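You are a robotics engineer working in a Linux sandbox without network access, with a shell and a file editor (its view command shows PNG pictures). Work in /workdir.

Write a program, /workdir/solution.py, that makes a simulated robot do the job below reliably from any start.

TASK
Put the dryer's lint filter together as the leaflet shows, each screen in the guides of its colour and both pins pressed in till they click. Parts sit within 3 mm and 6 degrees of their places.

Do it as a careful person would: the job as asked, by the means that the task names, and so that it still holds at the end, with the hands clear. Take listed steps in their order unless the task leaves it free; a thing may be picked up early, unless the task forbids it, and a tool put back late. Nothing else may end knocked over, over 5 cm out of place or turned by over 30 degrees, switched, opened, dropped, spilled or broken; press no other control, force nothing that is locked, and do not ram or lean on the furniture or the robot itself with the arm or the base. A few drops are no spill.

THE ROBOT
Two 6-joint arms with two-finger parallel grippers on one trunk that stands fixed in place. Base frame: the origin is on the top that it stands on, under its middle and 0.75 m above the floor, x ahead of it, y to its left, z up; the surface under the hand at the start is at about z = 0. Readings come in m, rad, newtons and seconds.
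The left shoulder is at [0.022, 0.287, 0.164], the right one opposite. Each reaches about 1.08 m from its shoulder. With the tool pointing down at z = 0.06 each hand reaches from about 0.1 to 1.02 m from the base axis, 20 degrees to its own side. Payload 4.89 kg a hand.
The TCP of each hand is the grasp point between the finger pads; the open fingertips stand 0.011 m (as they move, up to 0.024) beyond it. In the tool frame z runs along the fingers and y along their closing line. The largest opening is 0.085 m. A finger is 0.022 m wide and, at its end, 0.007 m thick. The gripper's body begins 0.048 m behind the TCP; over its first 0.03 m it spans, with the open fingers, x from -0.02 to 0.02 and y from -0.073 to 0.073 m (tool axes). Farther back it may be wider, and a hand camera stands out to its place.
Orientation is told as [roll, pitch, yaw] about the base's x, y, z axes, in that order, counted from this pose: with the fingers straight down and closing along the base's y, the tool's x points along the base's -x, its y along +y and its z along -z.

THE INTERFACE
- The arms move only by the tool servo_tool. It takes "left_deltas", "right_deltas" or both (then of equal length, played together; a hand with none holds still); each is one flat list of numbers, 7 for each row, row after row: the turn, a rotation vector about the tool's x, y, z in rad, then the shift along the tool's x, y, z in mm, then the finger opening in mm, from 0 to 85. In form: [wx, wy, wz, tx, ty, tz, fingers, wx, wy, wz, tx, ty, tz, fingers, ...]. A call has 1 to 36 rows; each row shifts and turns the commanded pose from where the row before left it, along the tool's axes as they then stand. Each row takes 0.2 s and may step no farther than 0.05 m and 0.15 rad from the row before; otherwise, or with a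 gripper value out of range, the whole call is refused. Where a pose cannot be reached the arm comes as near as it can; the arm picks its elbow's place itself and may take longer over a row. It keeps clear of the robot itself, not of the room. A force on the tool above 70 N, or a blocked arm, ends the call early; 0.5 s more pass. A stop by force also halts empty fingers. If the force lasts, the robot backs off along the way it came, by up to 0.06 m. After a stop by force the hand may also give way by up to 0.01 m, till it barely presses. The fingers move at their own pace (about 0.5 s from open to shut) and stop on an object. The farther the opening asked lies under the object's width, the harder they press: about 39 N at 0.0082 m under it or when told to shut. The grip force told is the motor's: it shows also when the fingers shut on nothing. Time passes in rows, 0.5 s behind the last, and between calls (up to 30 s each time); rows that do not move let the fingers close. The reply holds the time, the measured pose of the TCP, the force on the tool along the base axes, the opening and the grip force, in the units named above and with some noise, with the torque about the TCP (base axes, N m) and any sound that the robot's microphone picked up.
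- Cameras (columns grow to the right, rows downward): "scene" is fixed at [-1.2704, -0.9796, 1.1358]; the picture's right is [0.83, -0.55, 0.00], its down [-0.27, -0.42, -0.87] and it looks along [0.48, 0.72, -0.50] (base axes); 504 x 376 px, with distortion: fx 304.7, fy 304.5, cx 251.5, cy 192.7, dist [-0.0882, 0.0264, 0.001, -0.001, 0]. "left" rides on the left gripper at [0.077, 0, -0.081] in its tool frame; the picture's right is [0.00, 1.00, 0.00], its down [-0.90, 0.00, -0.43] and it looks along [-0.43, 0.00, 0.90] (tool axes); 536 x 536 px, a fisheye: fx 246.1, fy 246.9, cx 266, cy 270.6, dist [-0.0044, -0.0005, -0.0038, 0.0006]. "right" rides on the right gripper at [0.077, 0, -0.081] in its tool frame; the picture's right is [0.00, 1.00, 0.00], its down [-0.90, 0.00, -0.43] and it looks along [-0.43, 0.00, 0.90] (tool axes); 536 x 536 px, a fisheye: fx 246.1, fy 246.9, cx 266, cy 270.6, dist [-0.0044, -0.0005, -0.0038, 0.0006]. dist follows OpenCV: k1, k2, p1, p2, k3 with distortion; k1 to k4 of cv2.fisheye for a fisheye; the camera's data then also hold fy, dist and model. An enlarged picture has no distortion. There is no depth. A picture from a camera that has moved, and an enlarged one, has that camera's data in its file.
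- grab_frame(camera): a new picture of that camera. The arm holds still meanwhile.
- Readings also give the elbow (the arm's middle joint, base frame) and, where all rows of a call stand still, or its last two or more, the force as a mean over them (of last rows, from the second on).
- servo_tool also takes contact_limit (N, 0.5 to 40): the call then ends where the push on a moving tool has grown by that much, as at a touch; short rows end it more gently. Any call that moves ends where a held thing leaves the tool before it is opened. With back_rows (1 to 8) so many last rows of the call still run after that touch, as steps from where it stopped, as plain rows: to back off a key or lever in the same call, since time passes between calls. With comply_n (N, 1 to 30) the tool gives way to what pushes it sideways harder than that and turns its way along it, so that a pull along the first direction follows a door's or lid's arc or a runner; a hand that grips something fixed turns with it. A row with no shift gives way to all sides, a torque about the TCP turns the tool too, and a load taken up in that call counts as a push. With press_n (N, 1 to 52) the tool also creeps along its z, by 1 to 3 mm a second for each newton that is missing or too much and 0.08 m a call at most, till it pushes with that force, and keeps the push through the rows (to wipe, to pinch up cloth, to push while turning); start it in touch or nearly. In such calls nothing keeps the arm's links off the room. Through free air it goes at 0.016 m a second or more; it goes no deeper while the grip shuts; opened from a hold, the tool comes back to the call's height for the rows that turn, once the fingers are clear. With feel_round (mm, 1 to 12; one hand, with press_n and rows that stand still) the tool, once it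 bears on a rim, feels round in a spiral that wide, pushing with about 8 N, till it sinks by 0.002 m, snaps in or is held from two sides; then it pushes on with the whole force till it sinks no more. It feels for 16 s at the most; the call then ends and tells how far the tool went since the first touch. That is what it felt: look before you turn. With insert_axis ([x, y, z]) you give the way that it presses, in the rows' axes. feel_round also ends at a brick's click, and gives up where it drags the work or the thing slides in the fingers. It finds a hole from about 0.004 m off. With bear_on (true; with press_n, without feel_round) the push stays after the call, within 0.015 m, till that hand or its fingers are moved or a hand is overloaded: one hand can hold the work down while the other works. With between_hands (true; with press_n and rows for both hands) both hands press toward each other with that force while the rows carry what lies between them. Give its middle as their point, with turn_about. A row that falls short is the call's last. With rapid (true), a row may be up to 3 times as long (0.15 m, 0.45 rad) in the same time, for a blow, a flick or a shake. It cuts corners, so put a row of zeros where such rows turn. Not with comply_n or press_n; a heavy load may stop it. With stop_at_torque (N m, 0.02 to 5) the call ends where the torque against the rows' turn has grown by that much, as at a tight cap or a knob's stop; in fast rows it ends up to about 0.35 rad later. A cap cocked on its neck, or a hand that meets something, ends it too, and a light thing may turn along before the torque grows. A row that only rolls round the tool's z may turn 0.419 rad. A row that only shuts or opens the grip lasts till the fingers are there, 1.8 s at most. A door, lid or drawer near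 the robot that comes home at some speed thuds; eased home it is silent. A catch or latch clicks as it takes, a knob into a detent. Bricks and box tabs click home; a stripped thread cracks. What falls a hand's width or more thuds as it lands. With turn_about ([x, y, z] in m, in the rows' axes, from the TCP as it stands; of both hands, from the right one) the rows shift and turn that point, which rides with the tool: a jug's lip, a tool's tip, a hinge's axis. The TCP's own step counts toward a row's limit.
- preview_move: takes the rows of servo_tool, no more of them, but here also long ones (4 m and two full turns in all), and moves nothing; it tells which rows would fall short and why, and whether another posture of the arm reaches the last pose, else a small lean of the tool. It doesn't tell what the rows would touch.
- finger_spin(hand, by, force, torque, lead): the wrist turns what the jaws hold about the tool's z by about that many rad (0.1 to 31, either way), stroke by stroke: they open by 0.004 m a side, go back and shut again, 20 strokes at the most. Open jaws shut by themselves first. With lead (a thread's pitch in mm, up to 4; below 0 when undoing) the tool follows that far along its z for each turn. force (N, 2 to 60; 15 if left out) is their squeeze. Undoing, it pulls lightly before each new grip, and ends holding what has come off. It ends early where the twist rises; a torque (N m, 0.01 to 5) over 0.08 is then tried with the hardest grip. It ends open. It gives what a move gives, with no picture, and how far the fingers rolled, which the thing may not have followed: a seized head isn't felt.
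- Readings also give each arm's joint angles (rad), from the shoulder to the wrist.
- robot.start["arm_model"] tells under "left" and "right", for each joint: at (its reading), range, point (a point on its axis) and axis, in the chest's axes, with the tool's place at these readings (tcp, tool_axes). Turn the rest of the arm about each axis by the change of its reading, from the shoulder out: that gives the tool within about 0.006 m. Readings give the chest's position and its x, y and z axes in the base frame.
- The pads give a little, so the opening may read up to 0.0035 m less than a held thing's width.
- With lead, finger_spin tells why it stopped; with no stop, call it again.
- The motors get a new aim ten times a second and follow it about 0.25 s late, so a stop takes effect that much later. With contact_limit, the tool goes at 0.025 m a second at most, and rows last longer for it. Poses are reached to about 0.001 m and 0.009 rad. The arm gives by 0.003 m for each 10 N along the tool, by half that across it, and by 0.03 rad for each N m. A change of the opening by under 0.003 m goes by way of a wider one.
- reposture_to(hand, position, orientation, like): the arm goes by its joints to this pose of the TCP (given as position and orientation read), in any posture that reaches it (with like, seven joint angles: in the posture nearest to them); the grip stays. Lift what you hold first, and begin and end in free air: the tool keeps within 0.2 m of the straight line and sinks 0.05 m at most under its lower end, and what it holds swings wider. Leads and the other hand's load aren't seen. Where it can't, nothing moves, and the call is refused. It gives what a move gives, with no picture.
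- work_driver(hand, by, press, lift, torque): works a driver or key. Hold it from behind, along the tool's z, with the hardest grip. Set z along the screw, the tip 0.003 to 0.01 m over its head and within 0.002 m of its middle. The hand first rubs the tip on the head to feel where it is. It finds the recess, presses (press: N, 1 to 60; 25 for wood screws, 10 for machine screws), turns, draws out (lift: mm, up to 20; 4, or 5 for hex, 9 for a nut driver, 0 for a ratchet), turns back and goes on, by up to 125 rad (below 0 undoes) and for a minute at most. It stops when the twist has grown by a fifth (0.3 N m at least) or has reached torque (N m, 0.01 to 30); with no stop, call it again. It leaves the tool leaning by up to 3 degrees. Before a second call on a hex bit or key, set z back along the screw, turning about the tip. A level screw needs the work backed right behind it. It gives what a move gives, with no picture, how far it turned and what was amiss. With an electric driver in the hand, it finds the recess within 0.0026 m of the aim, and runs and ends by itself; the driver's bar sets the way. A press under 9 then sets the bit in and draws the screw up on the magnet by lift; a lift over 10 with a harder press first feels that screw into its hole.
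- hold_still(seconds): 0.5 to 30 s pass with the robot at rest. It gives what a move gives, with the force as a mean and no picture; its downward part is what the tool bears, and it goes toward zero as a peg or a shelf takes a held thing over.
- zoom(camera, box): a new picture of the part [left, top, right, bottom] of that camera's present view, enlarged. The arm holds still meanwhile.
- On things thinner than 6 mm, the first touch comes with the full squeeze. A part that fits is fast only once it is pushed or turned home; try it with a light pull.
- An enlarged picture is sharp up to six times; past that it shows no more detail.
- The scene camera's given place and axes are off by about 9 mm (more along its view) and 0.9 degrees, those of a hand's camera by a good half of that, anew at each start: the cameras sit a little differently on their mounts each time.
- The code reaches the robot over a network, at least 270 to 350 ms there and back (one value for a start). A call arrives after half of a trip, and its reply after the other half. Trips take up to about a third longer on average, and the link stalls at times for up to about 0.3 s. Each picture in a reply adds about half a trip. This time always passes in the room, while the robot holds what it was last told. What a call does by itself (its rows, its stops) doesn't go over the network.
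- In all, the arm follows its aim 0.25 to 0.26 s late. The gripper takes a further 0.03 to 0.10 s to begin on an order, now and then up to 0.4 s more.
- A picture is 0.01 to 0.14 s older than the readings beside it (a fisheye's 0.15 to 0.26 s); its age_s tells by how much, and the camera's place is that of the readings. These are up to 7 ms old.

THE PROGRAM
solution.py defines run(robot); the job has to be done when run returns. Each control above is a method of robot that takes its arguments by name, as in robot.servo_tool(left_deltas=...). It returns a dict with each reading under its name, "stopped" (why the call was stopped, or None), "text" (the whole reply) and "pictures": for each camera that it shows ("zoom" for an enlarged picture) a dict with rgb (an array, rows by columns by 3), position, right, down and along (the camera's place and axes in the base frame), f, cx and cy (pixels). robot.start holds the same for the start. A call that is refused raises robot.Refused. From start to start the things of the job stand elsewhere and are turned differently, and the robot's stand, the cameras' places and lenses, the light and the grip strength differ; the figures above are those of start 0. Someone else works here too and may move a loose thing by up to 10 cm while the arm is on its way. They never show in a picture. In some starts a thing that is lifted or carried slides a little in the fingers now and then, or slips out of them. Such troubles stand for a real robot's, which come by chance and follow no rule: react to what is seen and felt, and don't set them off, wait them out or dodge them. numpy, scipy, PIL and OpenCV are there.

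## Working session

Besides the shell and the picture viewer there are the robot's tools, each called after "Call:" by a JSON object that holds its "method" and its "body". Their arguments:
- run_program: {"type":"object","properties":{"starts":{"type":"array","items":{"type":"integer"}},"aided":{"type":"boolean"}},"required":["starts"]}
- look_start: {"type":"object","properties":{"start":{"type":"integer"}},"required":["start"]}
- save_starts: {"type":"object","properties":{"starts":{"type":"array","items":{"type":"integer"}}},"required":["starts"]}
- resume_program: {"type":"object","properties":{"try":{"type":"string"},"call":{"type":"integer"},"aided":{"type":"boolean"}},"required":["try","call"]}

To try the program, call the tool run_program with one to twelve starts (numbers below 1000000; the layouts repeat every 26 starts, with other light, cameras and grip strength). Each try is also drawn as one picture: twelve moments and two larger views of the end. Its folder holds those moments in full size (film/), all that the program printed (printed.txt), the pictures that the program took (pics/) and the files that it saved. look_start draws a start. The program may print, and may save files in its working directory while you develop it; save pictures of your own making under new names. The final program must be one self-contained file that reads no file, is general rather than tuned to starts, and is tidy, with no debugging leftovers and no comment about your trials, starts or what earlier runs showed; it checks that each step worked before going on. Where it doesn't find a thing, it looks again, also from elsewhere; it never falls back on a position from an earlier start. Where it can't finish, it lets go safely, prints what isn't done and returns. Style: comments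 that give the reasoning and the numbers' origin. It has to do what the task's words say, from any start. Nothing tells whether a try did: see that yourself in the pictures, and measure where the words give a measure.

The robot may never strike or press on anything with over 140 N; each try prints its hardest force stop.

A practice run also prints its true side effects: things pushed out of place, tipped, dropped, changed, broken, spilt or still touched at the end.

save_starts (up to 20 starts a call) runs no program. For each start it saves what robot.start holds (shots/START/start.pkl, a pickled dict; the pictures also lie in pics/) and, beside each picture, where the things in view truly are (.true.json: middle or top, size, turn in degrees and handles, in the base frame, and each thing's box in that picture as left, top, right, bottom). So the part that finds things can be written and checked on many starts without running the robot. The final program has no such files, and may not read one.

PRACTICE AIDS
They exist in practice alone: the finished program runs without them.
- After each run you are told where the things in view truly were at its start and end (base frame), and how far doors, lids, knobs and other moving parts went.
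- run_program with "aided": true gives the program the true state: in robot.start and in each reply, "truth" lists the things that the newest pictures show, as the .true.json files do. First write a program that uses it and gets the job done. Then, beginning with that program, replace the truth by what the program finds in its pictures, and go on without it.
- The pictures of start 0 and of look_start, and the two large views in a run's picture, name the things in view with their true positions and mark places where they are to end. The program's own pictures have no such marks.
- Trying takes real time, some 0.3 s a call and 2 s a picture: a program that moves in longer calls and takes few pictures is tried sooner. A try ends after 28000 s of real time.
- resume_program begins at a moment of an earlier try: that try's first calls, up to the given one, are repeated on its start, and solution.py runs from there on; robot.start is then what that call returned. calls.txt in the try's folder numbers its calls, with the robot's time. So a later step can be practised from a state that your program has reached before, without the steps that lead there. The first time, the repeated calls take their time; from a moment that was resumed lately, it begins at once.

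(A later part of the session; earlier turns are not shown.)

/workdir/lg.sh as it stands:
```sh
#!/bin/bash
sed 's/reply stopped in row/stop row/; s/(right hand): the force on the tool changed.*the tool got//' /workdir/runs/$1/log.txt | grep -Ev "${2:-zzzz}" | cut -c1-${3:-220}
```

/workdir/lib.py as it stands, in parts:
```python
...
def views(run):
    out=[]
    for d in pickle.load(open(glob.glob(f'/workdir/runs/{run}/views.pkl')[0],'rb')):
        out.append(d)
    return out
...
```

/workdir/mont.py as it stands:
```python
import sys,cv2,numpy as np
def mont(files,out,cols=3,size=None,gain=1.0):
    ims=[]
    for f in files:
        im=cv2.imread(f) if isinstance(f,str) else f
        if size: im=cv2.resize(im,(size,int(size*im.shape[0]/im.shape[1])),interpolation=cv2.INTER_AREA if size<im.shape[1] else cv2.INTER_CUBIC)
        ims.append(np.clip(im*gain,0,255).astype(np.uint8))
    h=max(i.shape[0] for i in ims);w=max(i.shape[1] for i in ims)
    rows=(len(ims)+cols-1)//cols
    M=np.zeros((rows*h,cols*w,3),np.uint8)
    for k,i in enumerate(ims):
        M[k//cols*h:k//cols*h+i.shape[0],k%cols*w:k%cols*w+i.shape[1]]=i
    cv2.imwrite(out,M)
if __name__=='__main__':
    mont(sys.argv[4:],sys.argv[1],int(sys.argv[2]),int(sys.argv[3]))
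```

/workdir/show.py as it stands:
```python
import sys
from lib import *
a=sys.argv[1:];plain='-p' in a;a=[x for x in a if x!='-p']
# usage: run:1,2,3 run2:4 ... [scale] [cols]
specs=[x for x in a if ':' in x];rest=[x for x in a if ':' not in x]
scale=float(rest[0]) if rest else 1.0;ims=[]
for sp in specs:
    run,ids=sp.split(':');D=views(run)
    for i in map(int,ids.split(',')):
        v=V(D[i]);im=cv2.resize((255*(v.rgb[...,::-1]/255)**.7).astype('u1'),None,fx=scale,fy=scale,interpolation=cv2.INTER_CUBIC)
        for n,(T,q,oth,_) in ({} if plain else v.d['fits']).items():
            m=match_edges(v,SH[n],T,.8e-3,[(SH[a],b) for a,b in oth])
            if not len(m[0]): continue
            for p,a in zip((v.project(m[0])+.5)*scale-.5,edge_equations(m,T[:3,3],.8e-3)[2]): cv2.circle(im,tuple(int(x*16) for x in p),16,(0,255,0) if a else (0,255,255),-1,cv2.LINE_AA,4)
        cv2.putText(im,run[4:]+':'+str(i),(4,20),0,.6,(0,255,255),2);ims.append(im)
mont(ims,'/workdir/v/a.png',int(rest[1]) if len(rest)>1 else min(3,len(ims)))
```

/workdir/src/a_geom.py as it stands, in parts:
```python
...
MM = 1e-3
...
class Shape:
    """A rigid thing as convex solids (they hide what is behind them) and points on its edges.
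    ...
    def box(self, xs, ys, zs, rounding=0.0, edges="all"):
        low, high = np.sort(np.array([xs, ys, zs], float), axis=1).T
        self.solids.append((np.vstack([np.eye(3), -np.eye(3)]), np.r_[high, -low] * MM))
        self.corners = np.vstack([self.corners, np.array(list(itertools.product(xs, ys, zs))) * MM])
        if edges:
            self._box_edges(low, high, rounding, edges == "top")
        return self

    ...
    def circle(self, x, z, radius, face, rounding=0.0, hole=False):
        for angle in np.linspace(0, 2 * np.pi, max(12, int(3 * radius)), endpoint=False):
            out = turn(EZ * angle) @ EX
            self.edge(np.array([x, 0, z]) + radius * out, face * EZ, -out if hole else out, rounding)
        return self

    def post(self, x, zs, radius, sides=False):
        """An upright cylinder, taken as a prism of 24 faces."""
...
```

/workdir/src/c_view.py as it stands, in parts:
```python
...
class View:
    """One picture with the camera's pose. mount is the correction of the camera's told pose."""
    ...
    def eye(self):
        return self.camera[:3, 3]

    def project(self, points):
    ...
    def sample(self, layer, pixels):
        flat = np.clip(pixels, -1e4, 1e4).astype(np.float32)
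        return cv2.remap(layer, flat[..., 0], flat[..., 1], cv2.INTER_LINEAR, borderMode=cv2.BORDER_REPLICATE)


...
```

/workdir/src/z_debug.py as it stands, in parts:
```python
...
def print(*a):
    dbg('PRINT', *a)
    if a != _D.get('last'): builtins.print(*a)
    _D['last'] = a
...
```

Call:
{"method": "run_program", "body": {"starts": [52,28,44,58,61,39]}}

```text
start 52: the program ran to its end; ended at 1418 s after 1079 calls; force stops 0; side effects: none; picture: runs/021_start52/film.png
truly, at the start (base frame, m): filter housing middle [0.186, 0.017, 0.026], turned -55.0 degrees; orange mesh screen middle [0.365, 0.198, 0.039], turned -90.0 degrees; green mesh screen middle [0.365, 0.308, 0.039], turned -90.0 degrees; purple mesh screen middle [0.365, 0.253, 0.039], turned -90.0 degrees; filter foam block middle [0.383, 0.085, 0.03], turned -99.0 degrees; filter foam block middle [0.141, 0.272, 0.03], turned 26.0 degrees; seal frame middle [0.261, -0.254, 0.023], turned -90.0 degrees; filter cover middle [0.391, -0.254, 0.032], turned -90.0 degrees; locking pin middle [0.38, 0.035, 0.02], turned -115.0 degrees; locking pin middle [0.358, 0.152, 0.02], turned 55.0 degrees; lint filter leaflet middle [0.56, 0.018, 0.133], turned -90.0 degrees; lint filter parts board middle [0.31, 0.253, 0.017], turned -90.0 degrees; cream trolley middle [0.488, 0.525, 0.382], turned -90.0 degrees; trolley castor middle [0.307, 0.433, 0.028], turned to 0.0 degrees (shut 0.0, open 360.0); trolley wheel middle [0.302, 0.433, 0.015], turned to 0.0 degrees (shut 0.0, open 360.0); lint filter fittings board middle [0.325, -0.254, 0.01], turned -90.0 degrees
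truly, at the end (base frame, m): filter housing middle [0.186, 0.017, 0.026], turned -55.0 degrees; orange mesh screen middle [0.15, 0.066, 0.038], turned -55.0 degrees; green mesh screen middle [0.229, 0.119, 0.002], turned 169.0 degrees; purple mesh screen middle [0.221, -0.031, 0.038], turned 126.0 degrees; filter foam block middle [0.168, 0.042, 0.037], turned 125.0 degrees; filter foam block middle [0.204, -0.007, 0.037], turned 125.0 degrees; seal frame middle [0.186, 0.018, 0.043], turned -55.0 degrees; filter cover middle [0.186, 0.017, 0.07], turned 125.0 degrees; locking pin middle [0.124, 0.104, 0.048], turned 29.0 degrees; locking pin middle [0.247, -0.069, 0.048], turned 0.0 degrees; lint filter fittings board middle [0.325, -0.254, 0.01], turned -90.0 degrees; lint filter leaflet middle [0.56, 0.018, 0.133], turned -90.0 degrees; top white drawer unit drawer middle [0.169, -0.17, -0.111], slid to 0.0 (shut 0.0, open 0.475); lint filter parts board middle [0.31, 0.253, 0.017], turned -90.0 degrees
truly, parts that move: trolley castor turns from 0 (shut) to 360 (open) degrees: 0 at the start, 0 to 0 on the way, 0 at the end; trolley wheel turns from 0 (shut) to 360 (open) degrees: 0 at the start, 0 to 0 on the way, 0 at the end; top white drawer unit drawer slides from 0 (shut) to 475 (open) mm: 0 at the start, 0 to 0 on the way, 0 at the end; second white drawer unit drawer slides from 0 (shut) to 475 (open) mm: 0 at the start, 0 to 0 on the way, 0 at the end; trolley castor turns from 0 (shut) to 360 (open) degrees: 0 at the start, 0 to 0 on the way, 0 at the end; trolley wheel turns from 0 (shut) to 360 (open) degrees: 0 at the start, 0 to 0 on the way, 0 at the end; trolley castor turns from 0 (shut) to 360 (open) degrees: 0 at the start, 0 to 0 on the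 way, 0 at the end; trolley wheel turns from 0 (shut) to 360 (open) degrees: 0 at the start, 0 to 0 on the way, 0 at the end
the hand didn't arrive (test drop); looking again
something is in the way at the green screen; looking again
SKIPPED green screen
the hand didn't arrive (test drop); looking again
the fingers missed the purple screen; looking again
the hand didn't arrive (test drop); looking again
solution.py:1700: UserWarning: Gimbal lock detected. Setting third angle to zero since it is not possible to uniquely determine all angles.
  if isinstance(x, (list, tuple)): return '(' + ' '.join(_f(v) for v in x) + ')'
the pin was laid down for a better grasp; looking again
the pin isn't where it was; looking again
the filter is together

start 28: the program ran to its end; ended at 2775 s after 2547 calls; force stops 0; side effects: none; picture: runs/021_start28/film.png
truly, at the start (base frame, m): filter housing middle [0.227, -0.019, 0.026], turned 167.0 degrees; orange mesh screen middle [0.365, 0.198, 0.039], turned -90.0 degrees; green mesh screen middle [0.365, 0.308, 0.039], turned -90.0 degrees; purple mesh screen middle [0.365, 0.253, 0.039], turned -90.0 degrees; filter foam block middle [0.226, 0.121, 0.03], turned 40.0 degrees; filter foam block middle [0.089, 0.278, 0.03], turned -84.0 degrees; seal frame middle [0.247, -0.259, 0.023], turned -95.0 degrees; filter cover middle [0.376, -0.269, 0.032], turned -95.0 degrees; locking pin middle [0.351, 0.126, 0.02], turned 26.0 degrees; locking pin middle [0.16, 0.215, 0.02], turned -16.0 degrees; lint filter leaflet middle [0.561, 0.007, 0.133], turned -90.0 degrees; lint filter parts board middle [0.31, 0.253, 0.017], turned -90.0 degrees; cream trolley middle [0.488, 0.525, 0.382], turned -90.0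 degrees; trolley castor middle [0.307, 0.433, 0.028], turned to 0.0 degrees (shut 0.0, open 360.0); trolley wheel middle [0.302, 0.433, 0.015], turned to 0.0 degrees (shut 0.0, open 360.0); lint filter fittings board middle [0.31, -0.264, 0.01], turned -95.0 degrees
truly, at the end (base frame, m): filter housing middle [0.227, -0.023, 0.026], turned 166.0 degrees; orange mesh screen middle [0.285, -0.037, 0.038], turned 166.0 degrees; green mesh screen middle [0.227, -0.023, 0.038], turned -14.0 degrees; purple mesh screen middle [0.169, -0.007, 0.038], turned 166.0 degrees; filter foam block middle [0.255, -0.03, 0.037], turned 166.0 degrees; filter foam block middle [0.198, -0.016, 0.037], turned -14.0 degrees; seal frame middle [0.207, -0.139, 0.028], turned -28.0 degrees; filter cover middle [0.226, -0.023, 0.07], turned 166.0 degrees; locking pin middle [0.262, 0.028, 0.02], turned -120.0 degrees; locking pin middle [-0.019, 0.006, 0.011], turned 72.0 degrees; lint filter parts board middle [0.31, 0.251, 0.017], turned -91.0 degrees; lint filter leaflet middle [0.561, 0.007, 0.133], turned -90.0 degrees; lint filter fittings board middle [0.319, -0.294, 0.01], turned -91.0 degrees; top white drawer unit drawer middle [0.169, -0.17, -0.111], slid to 0.0 (shut 0.0, open 0.475); trolley castor middle [0.307, 0.433, 0.028], turned to 0.0 degrees (shut 0.0, open 360.0); trolley wheel middle [0.302, 0.433, 0.015], turned to 0.0 degrees (shut 0.0, open 360.0)
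truly, parts that move: trolley castor turns from 0 (shut) to 360 (open) degrees: 0 at the start, 0 to 0 on the way, 0 at the end; trolley wheel turns from 0 (shut) to 360 (open) degrees: 0 at the start, 0 to 0 on the way, 0 at the end; top white drawer unit drawer slides from 0 (shut) to 475 (open) mm: 0 at the start, 0 to 0 on the way, 0 at the end; second white drawer unit drawer slides from 0 (shut) to 475 (open) mm: 0 at the start, 0 to 0 on the way, 0 at the end; trolley castor turns from 0 (shut) to 360 (open) degrees: 0 at the start, 0 to 0 on the way, 0 at the end; trolley wheel turns from 0 (shut) to 360 (open) degrees: 0 at the start, 0 to 0 on the way, 0 at the end; trolley castor turns from 0 (shut) to 360 (open) degrees: 0 at the start, 0 to 0 on the way, 0 at the end; trolley wheel turns from 0 (shut) to 360 (open) degrees: 0 at the start, 0 to 0 on the way, 0 at the end
the hand didn't arrive (test drop); looking again
something is in the way at the foam block; looking again
the foam block doesn't go in; looking again
no way to take the foam block; looking again
the hand didn't arrive (test drop); looking again
the seal frame wasn't found; looking again
the seal frame isn't where it was; looking again
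no way to take the seal frame; looking again
the seal frame wasn't found; looking again
SKIPPED seal frame
the hand didn't arrive (test drop); looking again
the cover doesn't go in; looking again
the cover doesn't sit in its place; looking again
the hand didn't arrive (test drop); looking again
solution.py:1700: UserWarning: Gimbal lock detected. Setting third angle to zero since it is not possible to uniquely determine all angles.
  if isinstance(x, (list, tuple)): return '(' + ' '.join(_f(v) for v in x) + ')'
something is in the way at the pin; looking again
SKIPPED pin
the pin was laid down for a better grasp; looking again
the pin isn't where it was; looking again
something is in the way at the pin; looking again
SKIPPED pin
the filter is together

start 44: the program ran to its end; ended at 3002 s after 1933 calls; force stops 0; side effects: none; picture: runs/021_start44/film.png
truly, at the start (base frame, m): filter housing middle [0.29, 0.018, 0.026], turned -90.0 degrees; orange mesh screen middle [0.365, 0.198, 0.039], turned -90.0 degrees; green mesh screen middle [0.365, 0.308, 0.039], turned -90.0 degrees; purple mesh screen middle [0.365, 0.253, 0.039], turned -90.0 degrees; filter foam block middle [0.187, -0.042, 0.03], turned 165.0 degrees; filter foam block middle [0.12, 0.135, 0.03], turned -29.0 degrees; seal frame middle [0.248, -0.249, 0.023], turned -88.0 degrees; filter cover middle [0.378, -0.245, 0.032], turned -88.0 degrees; locking pin middle [0.425, 0.093, 0.02], turned 83.0 degrees; locking pin middle [0.364, 0.161, 0.02], turned 180.0 degrees; lint filter parts board middle [0.31, 0.253, 0.017], turned -90.0 degrees; trolley castor middle [0.307, 0.433, 0.028], turned to 0.0 degrees (shut 0.0, open 360.0); trolley wheel middle [0.302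, 0.433, 0.015], turned to 0.0 degrees (shut 0.0, open 360.0); cream trolley middle [0.488, 0.525, 0.382], turned -90.0 degrees; lint filter leaflet middle [0.56, 0.018, 0.133], turned -90.0 degrees; lint filter fittings board middle [0.312, -0.247, 0.01], turned -88.0 degrees
truly, at the end (base frame, m): filter housing middle [0.29, 0.019, 0.026], turned -90.0 degrees; orange mesh screen middle [0.289, 0.079, 0.038], turned -90.0 degrees; green mesh screen middle [0.289, 0.019, 0.038], turned -90.0 degrees; purple mesh screen middle [0.289, -0.04, 0.038], turned 90.0 degrees; filter foam block middle [0.291, 0.049, 0.037], turned 90.0 degrees; filter foam block middle [0.291, -0.01, 0.037], turned -89.0 degrees; seal frame middle [0.175, -0.042, 0.039], turned -28.0 degrees; filter cover middle [0.35, -0.219, 0.038], turned -85.0 degrees; locking pin middle [0.279, 0.098, 0.063], turned 156.0 degrees; locking pin middle [0.248, 0.257, 0.019], turned -179.0 degrees; lint filter parts board middle [0.31, 0.254, 0.017], turned -90.0 degrees; trolley castor middle [0.307, 0.433, 0.028], turned to 0.0 degrees (shut 0.0, open 360.0); trolley wheel middle [0.302, 0.433, 0.015], turned to 0.0 degrees (shut 0.0, open 360.0); cream trolley middle [0.488, 0.525, 0.382], turned -90.0 degrees; lint filter leaflet middle [0.56, 0.018, 0.133], turned -90.0 degrees; trolley castor middle [0.307, 0.617, 0.028], turned to 0.0 degrees (shut 0.0, open 360.0)
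truly, parts that move: trolley castor turns from 0 (shut) to 360 (open) degrees: 0 at the start, 0 to 0 on the way, 0 at the end; trolley wheel turns from 0 (shut) to 360 (open) degrees: 0 at the start, 0 to 0 on the way, 0 at the end; top white drawer unit drawer slides from 0 (shut) to 475 (open) mm: 0 at the start, 0 to 0 on the way, 0 at the end; second white drawer unit drawer slides from 0 (shut) to 475 (open) mm: 0 at the start, 0 to 0 on the way, 0 at the end; third white drawer unit drawer slides from 0 (shut) to 475 (open) mm: 0 at the start, 0 to 0 on the way, 0 at the end; trolley castor turns from 0 (shut) to 360 (open) degrees: 0 at the start, 0 to 0 on the way, 0 at the end; trolley wheel turns from 0 (shut) to 360 (open) degrees: 0 at the start, 0 to 0 on the way, 0 at the end; trolley castor turns from 0 (shut) to 360 (open) degrees: 0 at the start, 0 to 0 on the way, 0 at the end
the hand didn't arrive (test drop); looking again
the fingers missed the purple screen; looking again
the hand didn't arrive (stopped in row 18 (right hand): the held thing left the tool; the commanded pose is now the measured one); looking again
the hand didn't arrive (test drop); looking again
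the seal frame isn't where it was; looking again
SKIPPED seal frame
the hand didn't arrive (test drop); looking again
the cover doesn't go in; looking again
SKIPPED cover
the hand didn't arrive (test drop); looking again
no way to take the pin; looking again
the housing wasn't found; looking again
SKIPPED pin
the hand didn't arrive (test drop); looking again
something is in the way at the pin; looking again
solution.py:1700: UserWarning: Gimbal lock detected. Setting third angle to zero since it is not possible to uniquely determine all angles.
  if isinstance(x, (list, tuple)): return '(' + ' '.join(_f(v) for v in x) + ')'
SKIPPED pin
the filter is together

start 58: the program ran to its end; ended at 2326 s after 2247 calls; force stops 0; side effects: none; picture: runs/021_start58/film.png
truly, at the start (base frame, m): filter housing middle [0.29, 0.018, 0.026], turned -90.0 degrees; orange mesh screen middle [0.365, 0.198, 0.039], turned -90.0 degrees; green mesh screen middle [0.365, 0.308, 0.039], turned -90.0 degrees; purple mesh screen middle [0.365, 0.253, 0.039], turned -90.0 degrees; filter foam block middle [0.284, 0.335, 0.038], turned -21.0 degrees; filter foam block middle [0.161, 0.175, 0.016], turned 34.0 degrees; seal frame middle [0.261, -0.254, 0.023], turned -90.0 degrees; filter cover middle [0.391, -0.254, 0.032], turned -90.0 degrees; locking pin middle [0.326, 0.17, 0.028], turned -77.0 degrees; locking pin middle [0.205, -0.071, 0.02], turned 72.0 degrees; lint filter parts board middle [0.31, 0.253, 0.017], turned -90.0 degrees; lint filter leaflet middle [0.56, 0.018, 0.133], turned -90.0 degrees; trolley castor middle [0.307, 0.433, 0.028], turned to 0.0 degrees (shut 0.0, open 360.0); trolley wheel middle [0.302, 0.433, 0.015],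 turned to 0.0 degrees (shut 0.0, open 360.0); cream trolley middle [0.488, 0.525, 0.382], turned -90.0 degrees; lint filter fittings board middle [0.325, -0.254, 0.01], turned -90.0 degrees
truly, at the end (base frame, m): filter housing middle [0.289, 0.018, 0.026], turned -90.0 degrees; orange mesh screen middle [0.289, 0.078, 0.038], turned -90.0 degrees; green mesh screen middle [0.29, 0.018, 0.038], turned 90.0 degrees; purple mesh screen middle [0.29, -0.042, 0.038], turned 90.0 degrees; filter foam block middle [0.288, -0.012, 0.037], turned -90.0 degrees; filter foam block middle [0.288, 0.047, 0.037], turned 90.0 degrees; seal frame middle [0.29, 0.019, 0.043], turned -90.0 degrees; filter cover middle [0.217, 0.004, 0.052], turned -86.0 degrees; locking pin middle [0.221, 0.125, 0.011], turned 54.0 degrees; locking pin middle [0.165, 0.077, 0.01], turned -166.0 degrees; lint filter parts board middle [0.31, 0.254, 0.017], turned -90.0 degrees; top white drawer unit drawer middle [0.169, -0.17, -0.111], slid to 0.0 (shut 0.0, open 0.475); lint filter fittings board middle [0.325, -0.254, 0.01], turned -90.0 degrees; lint filter leaflet middle [0.56, 0.018, 0.133], turned -90.0 degrees; trolley castor middle [0.307, 0.433, 0.028], turned to 0.0 degrees (shut 0.0, open 360.0); trolley wheel middle [0.302, 0.433, 0.015], turned to 0.0 degrees (shut 0.0, open 360.0)
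truly, parts that move: trolley castor turns from 0 (shut) to 360 (open) degrees: 0 at the start, 0 to 0 on the way, 0 at the end; trolley wheel turns from 0 (shut) to 360 (open) degrees: 0 at the start, 0 to 0 on the way, 0 at the end; top white drawer unit drawer slides from 0 (shut) to 475 (open) mm: 0 at the start, 0 to 0 on the way, 0 at the end; trolley wheel turns from 0 (shut) to 360 (open) degrees: 0 at the start, 0 to 0 on the way, 0 at the end; trolley wheel turns from 0 (shut) to 360 (open) degrees: 0 at the start, 0 to 0 on the way, 0 at the end; right white cupboard door turns from 0 (shut) to 108 (open) degrees: 0 at the start, 0 to 0 on the way, 0 at the end; trolley castor turns from 0 (shut) to 360 (open) degrees: 0 at the start, 0 to 0 on the way, 0 at the end; trolley castor turns from 0 (shut) to 360 (open) degrees: 0 at the start, 0 to 0 on the way, 0 at the end
the hand didn't arrive (test drop); looking again
the orange screen slipped out of the fingers; looking again
the fingers missed the orange screen; looking again
the hand didn't arrive (test drop); looking again
the cover isn't where it was; looking again
SKIPPED cover
the hand didn't arrive (test drop); looking again
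solution.py:1700: UserWarning: Gimbal lock detected. Setting third angle to zero since it is not possible to uniquely determine all angles.
  if isinstance(x, (list, tuple)): return '(' + ' '.join(_f(v) for v in x) + ')'
something is in the way at the pin; looking again
SKIPPED pin
something is in the way at the pin; looking again
the pin was laid down for a better grasp; looking again
something is in the way at the pin; looking again
SKIPPED pin
the filter is together

start 61: the program ran to its end; ended at 1350 s after 992 calls; force stops 0; side effects: none; picture: runs/021_start61/film.png
truly, at the start (base frame, m): filter housing middle [0.226, -0.045, 0.026], turned -50.0 degrees; orange mesh screen middle [0.365, 0.148, 0.039], turned -90.0 degrees; green mesh screen middle [0.365, 0.258, 0.039], turned -90.0 degrees; purple mesh screen middle [0.365, 0.203, 0.039], turned -90.0 degrees; filter foam block middle [0.271, 0.245, 0.038], turned -119.0 degrees; filter foam block middle [0.05, 0.183, 0.03], turned -43.0 degrees; seal frame middle [0.248, -0.315, 0.023], turned -94.0 degrees; filter cover middle [0.378, -0.324, 0.032], turned -94.0 degrees; locking pin middle [0.444, 0.208, 0.02], turned -27.0 degrees; locking pin middle [0.167, 0.289, 0.02], turned -30.0 degrees; small spray bottle trigger middle [0.57, 0.769, 0.18], turned to -0.0 degrees (shut 0.0, open 20.0); lint filter leaflet middle [0.56, -0.032, 0.133], turned -90.0 degrees; small spray bottle middle [0.58, 0.74, 0.112], turned -70.0 degrees; cream trolley middle [0.488, 0.475, 0.382], turned -90.0 degrees; lint roller middle [0.34, 0.67, 0.026], turned -6.0 degrees; iron plug middle [0.738, 0.84, 0.18], turned -90.0 degrees
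truly, at the end (base frame, m): filter housing middle [0.225, -0.044, 0.026], turned -49.0 degrees; orange mesh screen middle [0.187, 0.002, 0.038], turned -49.0 degrees; purple mesh screen middle [0.264, -0.09, 0.038], turned -49.0 degrees; filter foam block middle [0.244, -0.067, 0.037], turned -49.0 degrees; seal frame middle [0.225, -0.045, 0.043], turned -49.0 degrees; filter cover middle [0.224, -0.044, 0.07], turned -49.0 degrees; locking pin middle [0.156, 0.036, 0.049], turned 49.0 degrees; locking pin middle [0.294, -0.125, 0.049], turned -37.0 degrees; lint filter fittings board middle [0.312, -0.319, 0.01], turned -94.0 degrees; lint filter leaflet middle [0.56, -0.032, 0.133], turned -90.0 degrees; top white drawer unit drawer middle [0.169, -0.22, -0.111], slid to 0.0 (shut 0.0, open 0.475); lint filter parts board middle [0.31, 0.203, 0.017], turned -90.0 degrees
truly, parts that move: small spray bottle trigger turns from 0 (shut) to 20 (open) degrees: -0 at the start, -0 to -0 on the way, -0 at the end; top white drawer unit drawer slides from 0 (shut) to 475 (open) mm: 0 at the start, 0 to 0 on the way, 0 at the end; second white drawer unit drawer slides from 0 (shut) to 475 (open) mm: 0 at the start, 0 to 0 on the way, 0 at the end; trolley castor turns from 0 (shut) to 360 (open) degrees: 0 at the start, 0 to 0 on the way, 0 at the end; trolley wheel turns from 0 (shut) to 360 (open) degrees: 0 at the start, 0 to 0 on the way, 0 at the end; right white cupboard door turns from 0 (shut) to 108 (open) degrees: 0 at the start, 0 to 0 on the way, 0 at the end; trolley wheel turns from 0 (shut) to 360 (open) degrees: 0 at the start, 0 to 0 on the way, 0 at the end; trolley wheel turns from 0 (shut) to 360 (open) degrees: 0 at the start, 0 to 0 on the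 way, 0 at the end
the hand didn't arrive (test drop); looking again
something is in the way at the pin; looking again
solution.py:1700: UserWarning: Gimbal lock detected. Setting third angle to zero since it is not possible to uniquely determine all angles.
  if isinstance(x, (list, tuple)): return '(' + ' '.join(_f(v) for v in x) + ')'
the pin was laid down for a better grasp; looking again
the filter is together

start 39: the program ran to its end; ended at 1710 s after 1260 calls; force stops 0; side effects: none; picture: runs/021_start39/film.png
truly, at the start (base frame, m): filter housing middle [0.289, 0.008, 0.026], turned -95.0 degrees; orange mesh screen middle [0.383, 0.194, 0.039], turned -87.0 degrees; green mesh screen middle [0.378, 0.304, 0.039], turned -87.0 degrees; purple mesh screen middle [0.381, 0.249, 0.039], turned -87.0 degrees; filter foam block middle [0.452, 0.347, 0.03], turned -7.0 degrees; filter foam block middle [0.145, 0.212, 0.03], turned -162.0 degrees; seal frame middle [0.261, -0.254, 0.023], turned -90.0 degrees; filter cover middle [0.391, -0.254, 0.032], turned -90.0 degrees; locking pin middle [0.27, 0.291, 0.028], turned -29.0 degrees; locking pin middle [0.169, -0.035, 0.02], turned 5.0 degrees; lint filter parts board middle [0.326, 0.247, 0.017], turned -87.0 degrees; trolley castor middle [0.307, 0.433, 0.028], turned to 0.0 degrees (shut 0.0, open 360.0); trolley wheel middle [0.302, 0.433, 0.015], turned to 0.0 degrees (shut 0.0, open 360.0); lint filter leaflet middle [0.56, 0.018, 0.133], turned -90.0 degrees; cream trolley middle [0.488, 0.525, 0.382], turned -90.0 degrees; trolley castor middle [0.307, 0.617, 0.028], turned to 0.0 degrees (shut 0.0, open 360.0)
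truly, at the end (base frame, m): filter housing middle [0.288, 0.008, 0.026], turned -94.0 degrees; orange mesh screen middle [0.293, 0.067, 0.038], turned 86.0 degrees; green mesh screen middle [0.288, 0.007, 0.038], turned 86.0 degrees; purple mesh screen middle [0.285, -0.052, 0.038], turned -94.0 degrees; filter foam block middle [0.286, -0.021, 0.037], turned 86.0 degrees; filter foam block middle [0.291, 0.037, 0.037], turned 87.0 degrees; seal frame middle [0.288, 0.007, 0.043], turned 86.0 degrees; filter cover middle [0.288, 0.008, 0.07], turned 86.0 degrees; locking pin middle [0.28, -0.098, 0.048], turned 108.0 degrees; locking pin middle [0.296, 0.113, 0.049], turned 164.0 degrees; lint filter fittings board middle [0.325, -0.254, 0.01], turned -90.0 degrees; lint filter leaflet middle [0.56, 0.018, 0.133], turned -90.0 degrees; top white drawer unit drawer middle [0.169, -0.17, -0.111], slid to 0.0 (shut 0.0, open 0.475); lint filter parts board middle [0.326, 0.247, 0.017], turned -87.0 degrees
truly, parts that move: trolley castor turns from 0 (shut) to 360 (open) degrees: 0 at the start, 0 to 0 on the way, 0 at the end; trolley wheel turns from 0 (shut) to 360 (open) degrees: 0 at the start, 0 to 0 on the way, 0 at the end; trolley castor turns from 0 (shut) to 360 (open) degrees: 0 at the start, 0 to 0 on the way, 0 at the end; top white drawer unit drawer slides from 0 (shut) to 475 (open) mm: 0 at the start, 0 to 0 on the way, 0 at the end; trolley castor turns from 0 (shut) to 360 (open) degrees: 0 at the start, 0 to 0 on the way, 0 at the end; trolley wheel turns from 0 (shut) to 360 (open) degrees: 0 at the start, 0 to 0 on the way, 0 at the end; trolley wheel turns from 0 (shut) to 360 (open) degrees: 0 at the start, 0 to 0 on the way, 0 at the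 end; second white drawer unit drawer slides from 0 (shut) to 475 (open) mm: 0 at the start, 0 to 0 on the way, 0 at the end
the hand didn't arrive (test drop); looking again
something is in the way at the foam block; looking again
the hand didn't arrive (test drop); looking again
the cover isn't where it was; looking again
the hand didn't arrive (test drop); looking again
the fingers missed the pin; looking again
the pin isn't where it was; looking again
solution.py:1700: UserWarning: Gimbal lock detected. Setting third angle to zero since it is not possible to uniquely determine all angles.
  if isinstance(x, (list, tuple)): return '(' + ' '.join(_f(v) for v in x) + ')'
the pin was laid down for a better grasp; looking again
the hand didn't arrive (test drop); looking again
the filter is together
```

```bash
cd /workdir && cat > dr.py <<'E'
import sys,re,glob
for f in sorted(glob.glob(f'runs/{sys.argv[1]}*/log.txt')):
    print(f.split('/')[1]); cur=None; out=[]; ok=[]
    for l in open(f):
        t=l.split()
        if len(t)<4: continue
        if t[3]=='DROP': cur=[t[1],t[4]]; out.append(cur); first=True
        elif cur and t[3]=='survey' and first: m=re.search(r'<(.*?)> ([\d.]+)',l); cur.append(re.sub(r'\.\d','',m[1])+' '+m[2][:3] if m else 'none'); first=False
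        elif cur and t[3]=='PRINT' and 'test drop' not in l and 'together' not in l: cur.append(t[1]+':'+''.join(w[:4] for w in t[4:-2] if w not in ('the','is','in','at','for','a'))[:22] if t[4]!='SKIPPED' else 'SKIP')
    for c in out:
        if len(c)>3: print('  ',' '.join(c))
        else: ok.append(c[1][:2]+('^' if len(c)>2 and c[2]!='none' and max(abs((float(x)+90)%180-90) for x in c[2].split('|')[1].split()[:2])>20 else ''))
    print('   ok:',' '.join(ok))
E
python3 dr.py 021
```

```text
021_start28
   v24 foam 106 289 7|42 89 14 0.9 v31:somewayfoambloc v45:foamblocdoesgoin; v47:nowaytotakefoambloc
   v107 seal none v116:sealframwasnfoun v124:sealframisn'wheritwas; v132:sealframisn'wheritwas; v140:nowaytotakesealfram v149:sealframwasnfoun SKIP
   v151 cover 377 -272 6|-0 -0 85 0.8 v165:covedoesgoin; v177:covedoessititsplac
   v185 pin 154 180 8|170 87 142 0.9 v190:somewaypin; v192:somewaypin; v194:somewaypin; v196:somewaypin; v198:somewaypin; SKIP
   v202 pin v202:pinwaslaiddownbettgras v204:pinisn'wheritwas; 261 26 20|-179 -6 -61 0.9 v209:somewaypin; v211:somewaypin; v213:somewaypin; v215:somewaypin; SKIP
   ok: fo or^ gr pu^
021_start39
   v26 foam 208 205 17|18 -79 -176 0.9 v31:somewayfoambloc
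   v103 cover 302 -200 18|3 3 89 0.6 v108:coveisn'wheritwas; v113:coveisn'wheritwas;
   v124 pin 167 -35 19|1 0 156 0.9 v129:fingmisspin; v131:pinisn'wheritwas; v140:pinwaslaiddownbettgras
   ok: fo or gr^ pu^ se pi
021_start44
   v71 purple 166 191 4|-56 -86 -146 0.9 v76:fingmisspurpscre v78:handdidnarri(storow18(
   v91 seal 255 -40 14|5 -4 19 0.5 v96:sealframisn'wheritwas; v101:sealframisn'wheritwas; v106:sealframisn'wheritwas; v111:sealframisn'wheritwas; v116:sealframisn'wheritwas; SKIP
   v118 cover 343 -222 14|5 0 93 0.8 v132:covedoesgoin; v143:covedoesgoin; v154:covedoesgoin; v165:covedoesgoin; v176:covedoesgoin; SKIP
   v178 pin 364 161 20|-2 -0 113 0.9 v181:nowaytotakepin; v190:nowaytotakepin; v196:nowaytotakepin; v199:nowaytotakepin; v224:houswasnfoun SKIP
   v229 pin 247 255 18|87 -0 2 0.9 v234:somewaypin; v236:somewaypin; v238:somewaypin; v240:somewaypin; v242:somewaypin; SKIP
   ok: fo fo^ or^ gr^
021_start52
   v50 green 228 119 4|-111 -89 142 0.9 v55:somewaygreescre v57:somewaygreescre v59:somewaygreescre v61:somewaygreescre v63:somewaygreescre SKIP
   v65 purple 274 161 8|179 80 85 0.9 v70:fingmisspurpscre
   v128 pin v128:pinwaslaiddownbettgras v130:pinisn'wheritwas; 417 137 10|4 88 172 0.9
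   ok: fo fo or^ se co pi
021_start58
   v37 orange 245 158 8|162 79 85 0.7 v42:oranscreslipoutoffing v47:fingmissoranscre v49:fingmissoranscre
   v113 cover 418 -477 10|-1 0 148 0.5 v118:coveisn'wheritwas; v129:coveisn'wheritwas; v140:coveisn'wheritwas; v145:coveisn'wheritwas; v153:coveisn'wheritwas; SKIP
   v155 pin 175 -176 9|-40 89 3 0.9 v160:somewaypin; v162:somewaypin; v164:somewaypin; v166:somewaypin; v168:somewaypin; SKIP v170:somewaypin; v176:somewaypin; v180:somewaypin;
   v184 pin v184:pinwaslaiddownbettgras v188:somewaypin; v192:somewaypin; SKIP
   ok: fo fo^ gr pu^ se
021_start61
   v123 pin 179 133 10|-94 -3 7 0.9 v128:somewaypin; v132:pinwaslaiddownbettgras
   ok: fo fo or gr pu^ se co pi
```

```bash
cd /workdir && ./lg.sh 021_start52 'preview' 190 | grep -E ' v(55|57|59) ' | grep -v 'PRINT'; echo; ./lg.sh 021_start58 'preview' 190 | grep -E ' v(160|162) '| grep -v PRINT; echo;  ./lg.sh 021_start28 'preview' 190 | grep -E ' v(190|192) '| grep -v PRINT; echo;  ./lg.sh 021_start44 'preview' 190 | grep -E ' v(234|236) '| grep -v PRINT; grep -c preview runs/021*/log.txt; grep -h real runs/021*/log.txt
```

```text
521.2 v55 c344 inspect green screen <229.1 119.3 2.4|-147.5 -87.8 -1.3> 0.669 0.658
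521.2 v55 c350 plan 8.31 (0.078 <247.7 130.6 18.4|180.0 -35.0 -148.8> None)
534.0 v55 c355   stop row 6  <247.6 131.3 22.9|179.7 -35.0 -148.8> [0.00 0.00 2.00] [0.03 0.01 0.01]
537.3 v55 c363 plan 9.21 (0.078 <245.9 129.5 17.9|-180.0 25.0 31.2> None)
549.1 v57 c369 inspect green screen <229.8 119.5 2.1|-72.7 -89.0 -76.2> 0.682 0.669
549.1 v57 c374 plan 8.73 (0.078 <246.7 129.7 17.6|-180.0 25.0 31.0> None)
562.0 v57 c379   stop row 6  <247.2 129.3 22.5|179.9 25.3 30.6> [-0.40 -1.50 0.50] [0.06 -0.01 0.03]
565.3 v57 c388 plan 11.7 (0.078 <246.7 129.7 17.6|-180.0 25.0 31.0> None)
572.5 v59 c394 inspect green screen <229.8 119.3 2.4|-55.9 -89.0 -93.1> 0.655 0.638
572.5 v59 c401 plan 11.7 (0.078 <246.7 129.5 17.9|-180.0 25.0 31.1> None)
586.0 v59 c406   stop row 5  <246.5 129.6 22.3|-179.9 25.2 31.3> [0.30 -0.10 1.30] [0.04 -0.01 0.00]
589.2 v59 c413 plan 11.8 (0.078 <248.5 130.6 18.4|180.0 -35.0 -148.9> None)

1623.7 v160 c1284 inspect pin <221.3 125.3 10.9|156.8 -87.1 -8.8> 0.808 0.839
1623.7 v160 c1319 plan 10.1 (0.021 <220.2 126.0 30.1|-180.0 27.4 147.9> <390.2 -255.0 18.5|-90.0 -90.0 0.0>)
1649.7 v160 c1323   stop row 2  <218.5 126.6 59.6|180.0 27.5 148.0> [0.40 0.60 -0.20] [-0.03 0.01 0.00]
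1654.2 v160 c1355 plan 10.8 (0.021 <220.2 126.0 30.1|180.0 -27.4 -32.1> <390.2 -255.0 18.5|-90.0 -90.0 0.0>)
1678.7 v162 c1361 inspect pin <220.7 125.3 10.6|80.0 -87.4 66.9> 0.556 0.685
1678.7 v162 c1390 plan 10.2 (0.021 <218.7 126.6 29.8|180.0 -30.5 -33.1> <390.2 -255.0 18.5|-90.0 -90.0 0.0>)
1700.9 v162 c1394   stop row 2  <218.1 124.6 55.8|-179.8 -30.7 -33.3> [-0.40 -0.20 0.60] [-0.02 0.02 -0.01]
1705.6 v162 c1432 plan 13.2 (0.021 <218.7 126.6 29.8|180.0 -30.5 -33.1> <390.2 -255.0 18.5|-90.0 -90.0 0.0>)

2171.0 v190 c1705 inspect pin <262.1 28.4 19.3|177.8 -19.7 -79.3> 0.877 0.963
2171.0 v190 c1726 plan 10.8 (0.021 <268.5 46.4 21.5|-180.0 -60.0 -109.6> <373.7 -271.6 18.5|-90.0 -90.0 0.0>)
2194.7 v190 c1730   stop row 3  <268.9 47.9 46.9|179.8 -60.1 -109.3> [0.40 0.40 -0.40] [-0.02 -0.06 0.01]
2199.3 v190 c1754 plan 13.8 (0.021 <268.5 46.4 21.5|-180.0 -60.0 -109.6> <373.7 -271.6 18.5|-90.0 -90.0 0.0>)
2217.9 v192 c1760 inspect pin <262.3 26.8 20.8|179.1 -4.2 -79.5> 0.989 1
2217.9 v192 c1781 plan 13.9 (0.021 <268.7 44.9 23.0|-180.0 -60.0 -109.6> <373.7 -271.6 18.5|-90.0 -90.0 0.0>)
2241.1 v192 c1785   stop row 4  <271.5 46.6 47.6|179.9 -59.9 -109.5> [0.10 0.50 1.40] [-0.01 -0.01 0.04]
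2245.7 v192 c1809 plan 16.9 (0.021 <268.7 44.9 23.0|-180.0 -60.0 -109.6> <373.7 -271.6 18.5|-90.0 -90.0 0.0>)

2799.3 v234 c1727 inspect pin <248.0 256.6 19.1|7.8 89.4 -81.0> 0.893 1
2799.3 v234 c1734 plan 7.84 (0.021 <248.5 235.3 35.2|180.0 -45.0 91.1> None)
2813.1 v234 c1738   stop row 4  <248.6 236.3 56.3|-179.8 -45.2 91.2> [0.20 -0.60 0.50] [0.02 -0.01 -0.01]
2817.9 v234 c1747 plan 8.36 (0.021 <243.7 242.1 36.3|-163.5 24.1 -82.0> None)
2832.2 v236 c1753 inspect pin <247.8 256.9 19.6|78.3 87.5 -10.4> 0.864 0.833
2832.2 v236 c1758 plan 7.89 (0.021 <243.5 242.4 36.8|-163.5 24.1 -81.9> None)
2844.4 v236 c1762   stop row 2  <237.5 243.7 63.2|-163.5 24.1 -81.9> [0.10 0.40 0.40] [0.01 0.02 0.01]
2849.2 v236 c1794 plan 8.61 (0.021 <248.0 245.9 38.1|180.0 -0.0 -88.8> <121.0 134.6 10.5|-150.0 -90.0 0.0>)
runs/021_start28/log.txt:497
runs/021_start39/log.txt:18
runs/021_start44/log.txt:15
runs/021_start52/log.txt:0
runs/021_start58/log.txt:162
runs/021_start61/log.txt:0
2775.1 v215 c2547 real 3.82e+03 cpu 518
1710.3 v161 c1260 real 2.19e+03 cpu 252
3002.2 v242 c1933 real 3.82e+03 cpu 383
1418.0 v141 c1079 real 1.75e+03 cpu 214
2325.5 v192 c2247 real 3.05e+03 cpu 458
1349.5 v140 c992 real 1.63e+03 cpu 205
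```

```bash
cd /workdir && python3 show.py 021_start52:54,55,56,57 021_start58:157,160 021_start44:231,234 0.7 4
```

```text
(no output)
```

View /workdir/v/a.png

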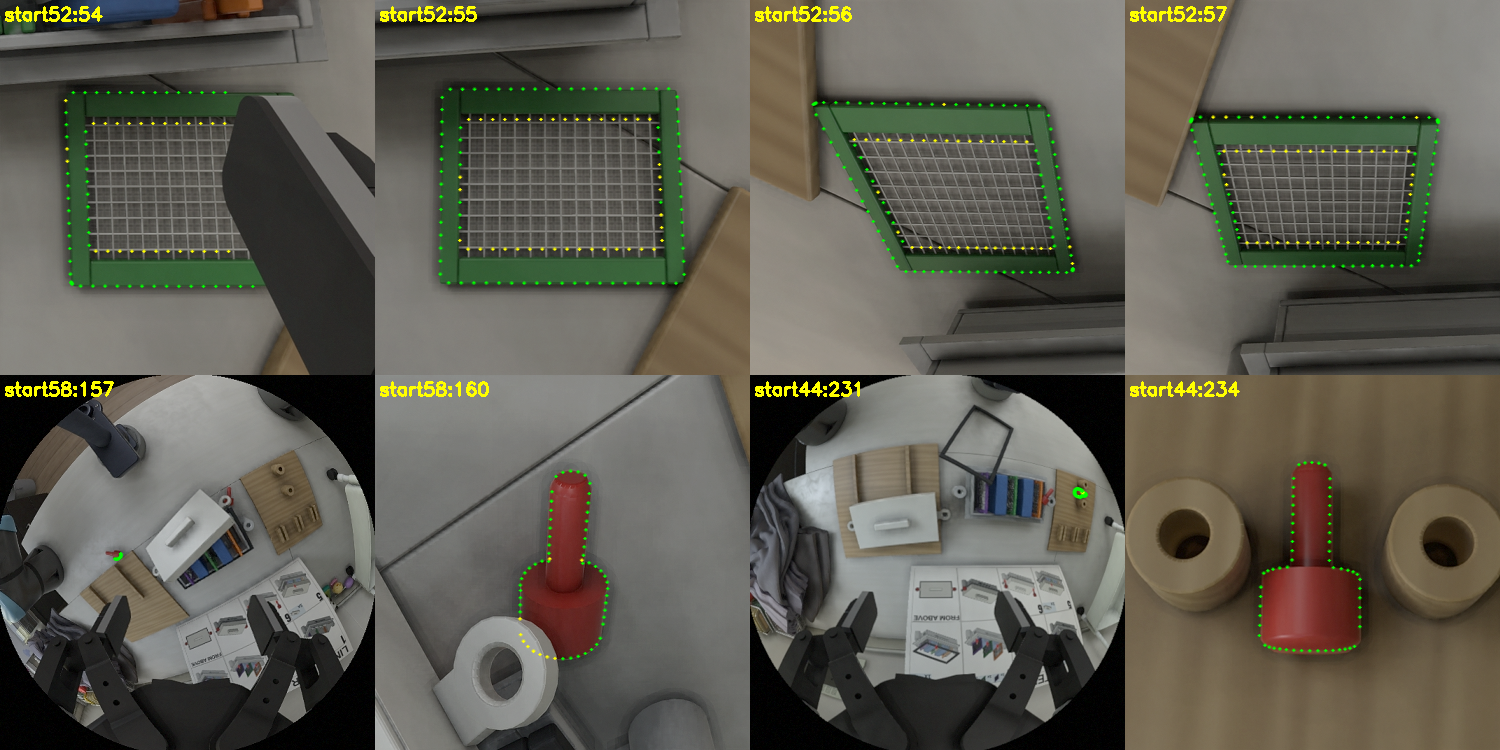

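```bash
cd /workdir && python3 show.py 021_start28:109 021_start44:93 021_start39:105 1.0 3 -p; cat t23.py; grep -n "def \|^[A-Z]" lib.py | head -30
```

```text
# replay the survey's finding on saved overviews
import sys
from sim import *
import lib
lay={k:v for k,v in lay.items()}
for run in sys.argv[1:]:
    run=run.split('/')[-1]; D=lib.views(run); k=int(run.split('start')[1])%26
    ids=[i for i,d in enumerate(D) if d['picture'].get('model')=='fisheye' and i>6]
    sc=Job(Fake()).scene; sc.housing=[d['fits']['housing'][0] for d in D[:ids[0]] if 'housing' in d['fits']][-1]
    mk=lambda d:View({**d['picture'],'rgb':cv2.imdecode(d['picture']['rgb'],1)},d['mount'],d['op'])
    sc.look_round=lambda n:[mk(D[i]) for i in ids[3*n:3*n+3] if i<ids[0]+9]
    LOG.clear(); t=time.time(); sc.survey(); out=[]
    for p in sc.parts:
        c=[x[1] for x in lay[k] if p.name.split()[0] in x[0]]
        out.append(p.name[:2]+('-' if p.frame is None else '%.0f'%(min([np.linalg.norm(x-carry(p.frame,EZ*.0235*(p.shape is COVER))) for x in c]+[.999])*1e3)))
    print(run,sc.surveys,' '.join(out),'|',' '.join('%.2f'%a[2][0][1] for a in LOG if a[0]=='survey' and a[2]),'%.0fs'%(time.time()-t))
5:def load(f,mount=np.eye(4)):
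7:def draw(v,items,scale=1.5,others=(),reach=0.8e-3):
15:def bundle(groups,build,dims,free,mount=np.eye(4),reaches=(2,1.5,1,.8,.8,.6),fitmount=True,planar=True,verbose=True):
52:def defaults(f): return {k:p.default for k,p in inspect.signature(f).parameters.items() if k!='colour'}
53:def multi(groups,models,mounts,free,reaches,tilt=False,verbose=True,fitmount=True):
91:SH={'closed':CLOSED,'housing':HOUSING,'cover':COVER,'blue':FOAM,'black':SEAL,'red':PIN,**{c:screen_shape(c) for c in('orange','green','purple')}}
92:def views(run):
97:def V(d):
99:def show(run,ids,scale=1.0,cols=3,plain=False):
```

View /workdir/v/a.png

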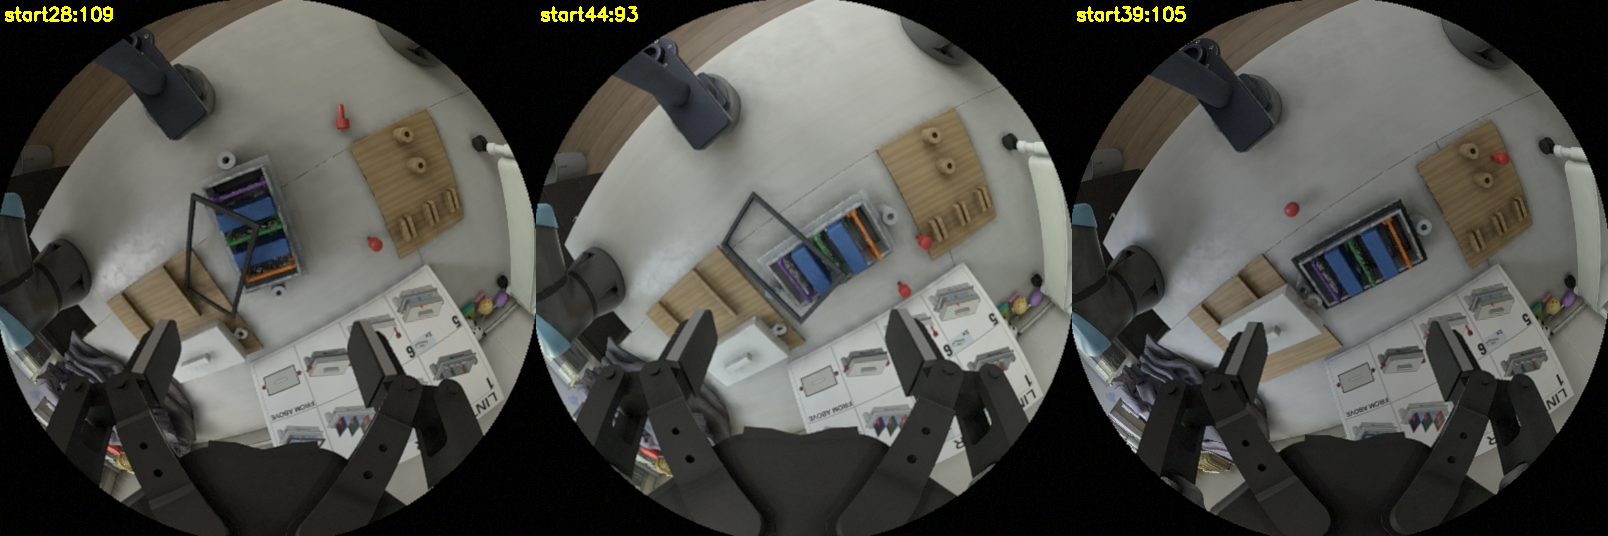

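```bash
cd /workdir && cat > t27.py <<'E'
from sim import *
import lib
def parts_board():
    shape = Shape().box((-110, 110), (-85, 85), (0, 8), 0.5, "top")
    for y, side in itertools.product((-55, 0, 55), (-1, 1)):
        shape.box((30, 80), (y + 2.7 * side, y + 8.7 * side), (8, 30), 0.5, "top")
    for y in (-30, 30):
        shape.post(-45, (8, 34), 12, y=y).circle(-45, 34, 12, 1, y=y)
    return shape
def fittings_board():
    shape = Shape().box((-125, 125), (-123, 123), (0, 8), 0.5, "top")
    for y in (-55, 55):
        shape.box((-125, -5), (y - 4, y + 4), (8, 20), 0.5, "top")
    return shape
mk=lambda d:View({**d['picture'],'rgb':cv2.imdecode(d['picture']['rgb'],1)},d['mount'],d['op'])
if __name__=='__main__':
  D=lib.views('021_start52'); ids=[i for i,d in enumerate(D) if d['picture'].get('model')=='fisheye' and i>115]
  ims=[]
  for c,z in (((.31,.253),.030),((.31,.253),.034),((.325,-.254),.02)):
    v=min((mk(D[i]) for i in ids),key=lambda v:np.linalg.norm(v.eye[:2]-c)); print(v.eye)
    s=np.arange(-130,130,.5)*MM
    g=np.stack([*np.meshgrid(c[0]+s,c[1]-s),np.full((520,520),z)],-1)
    im=np.clip(v.sample(v.rgb,v.project(g))*1.4,0,255).astype('u1')
    for k in range(20,520,40):
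        im[k,::8]=im[::8,k]=(0,0,255) if k!=260 else (255,0,0)
    ims.append(im)
  cv2.imwrite('v/a.png',np.hstack(ims)[...,::-1])
E
python3 t27.py
```

```text
[0.1953 0.2011 0.3717]
[0.1953 0.2011 0.3717]
[ 0.2864 -0.1387  0.3693]
```

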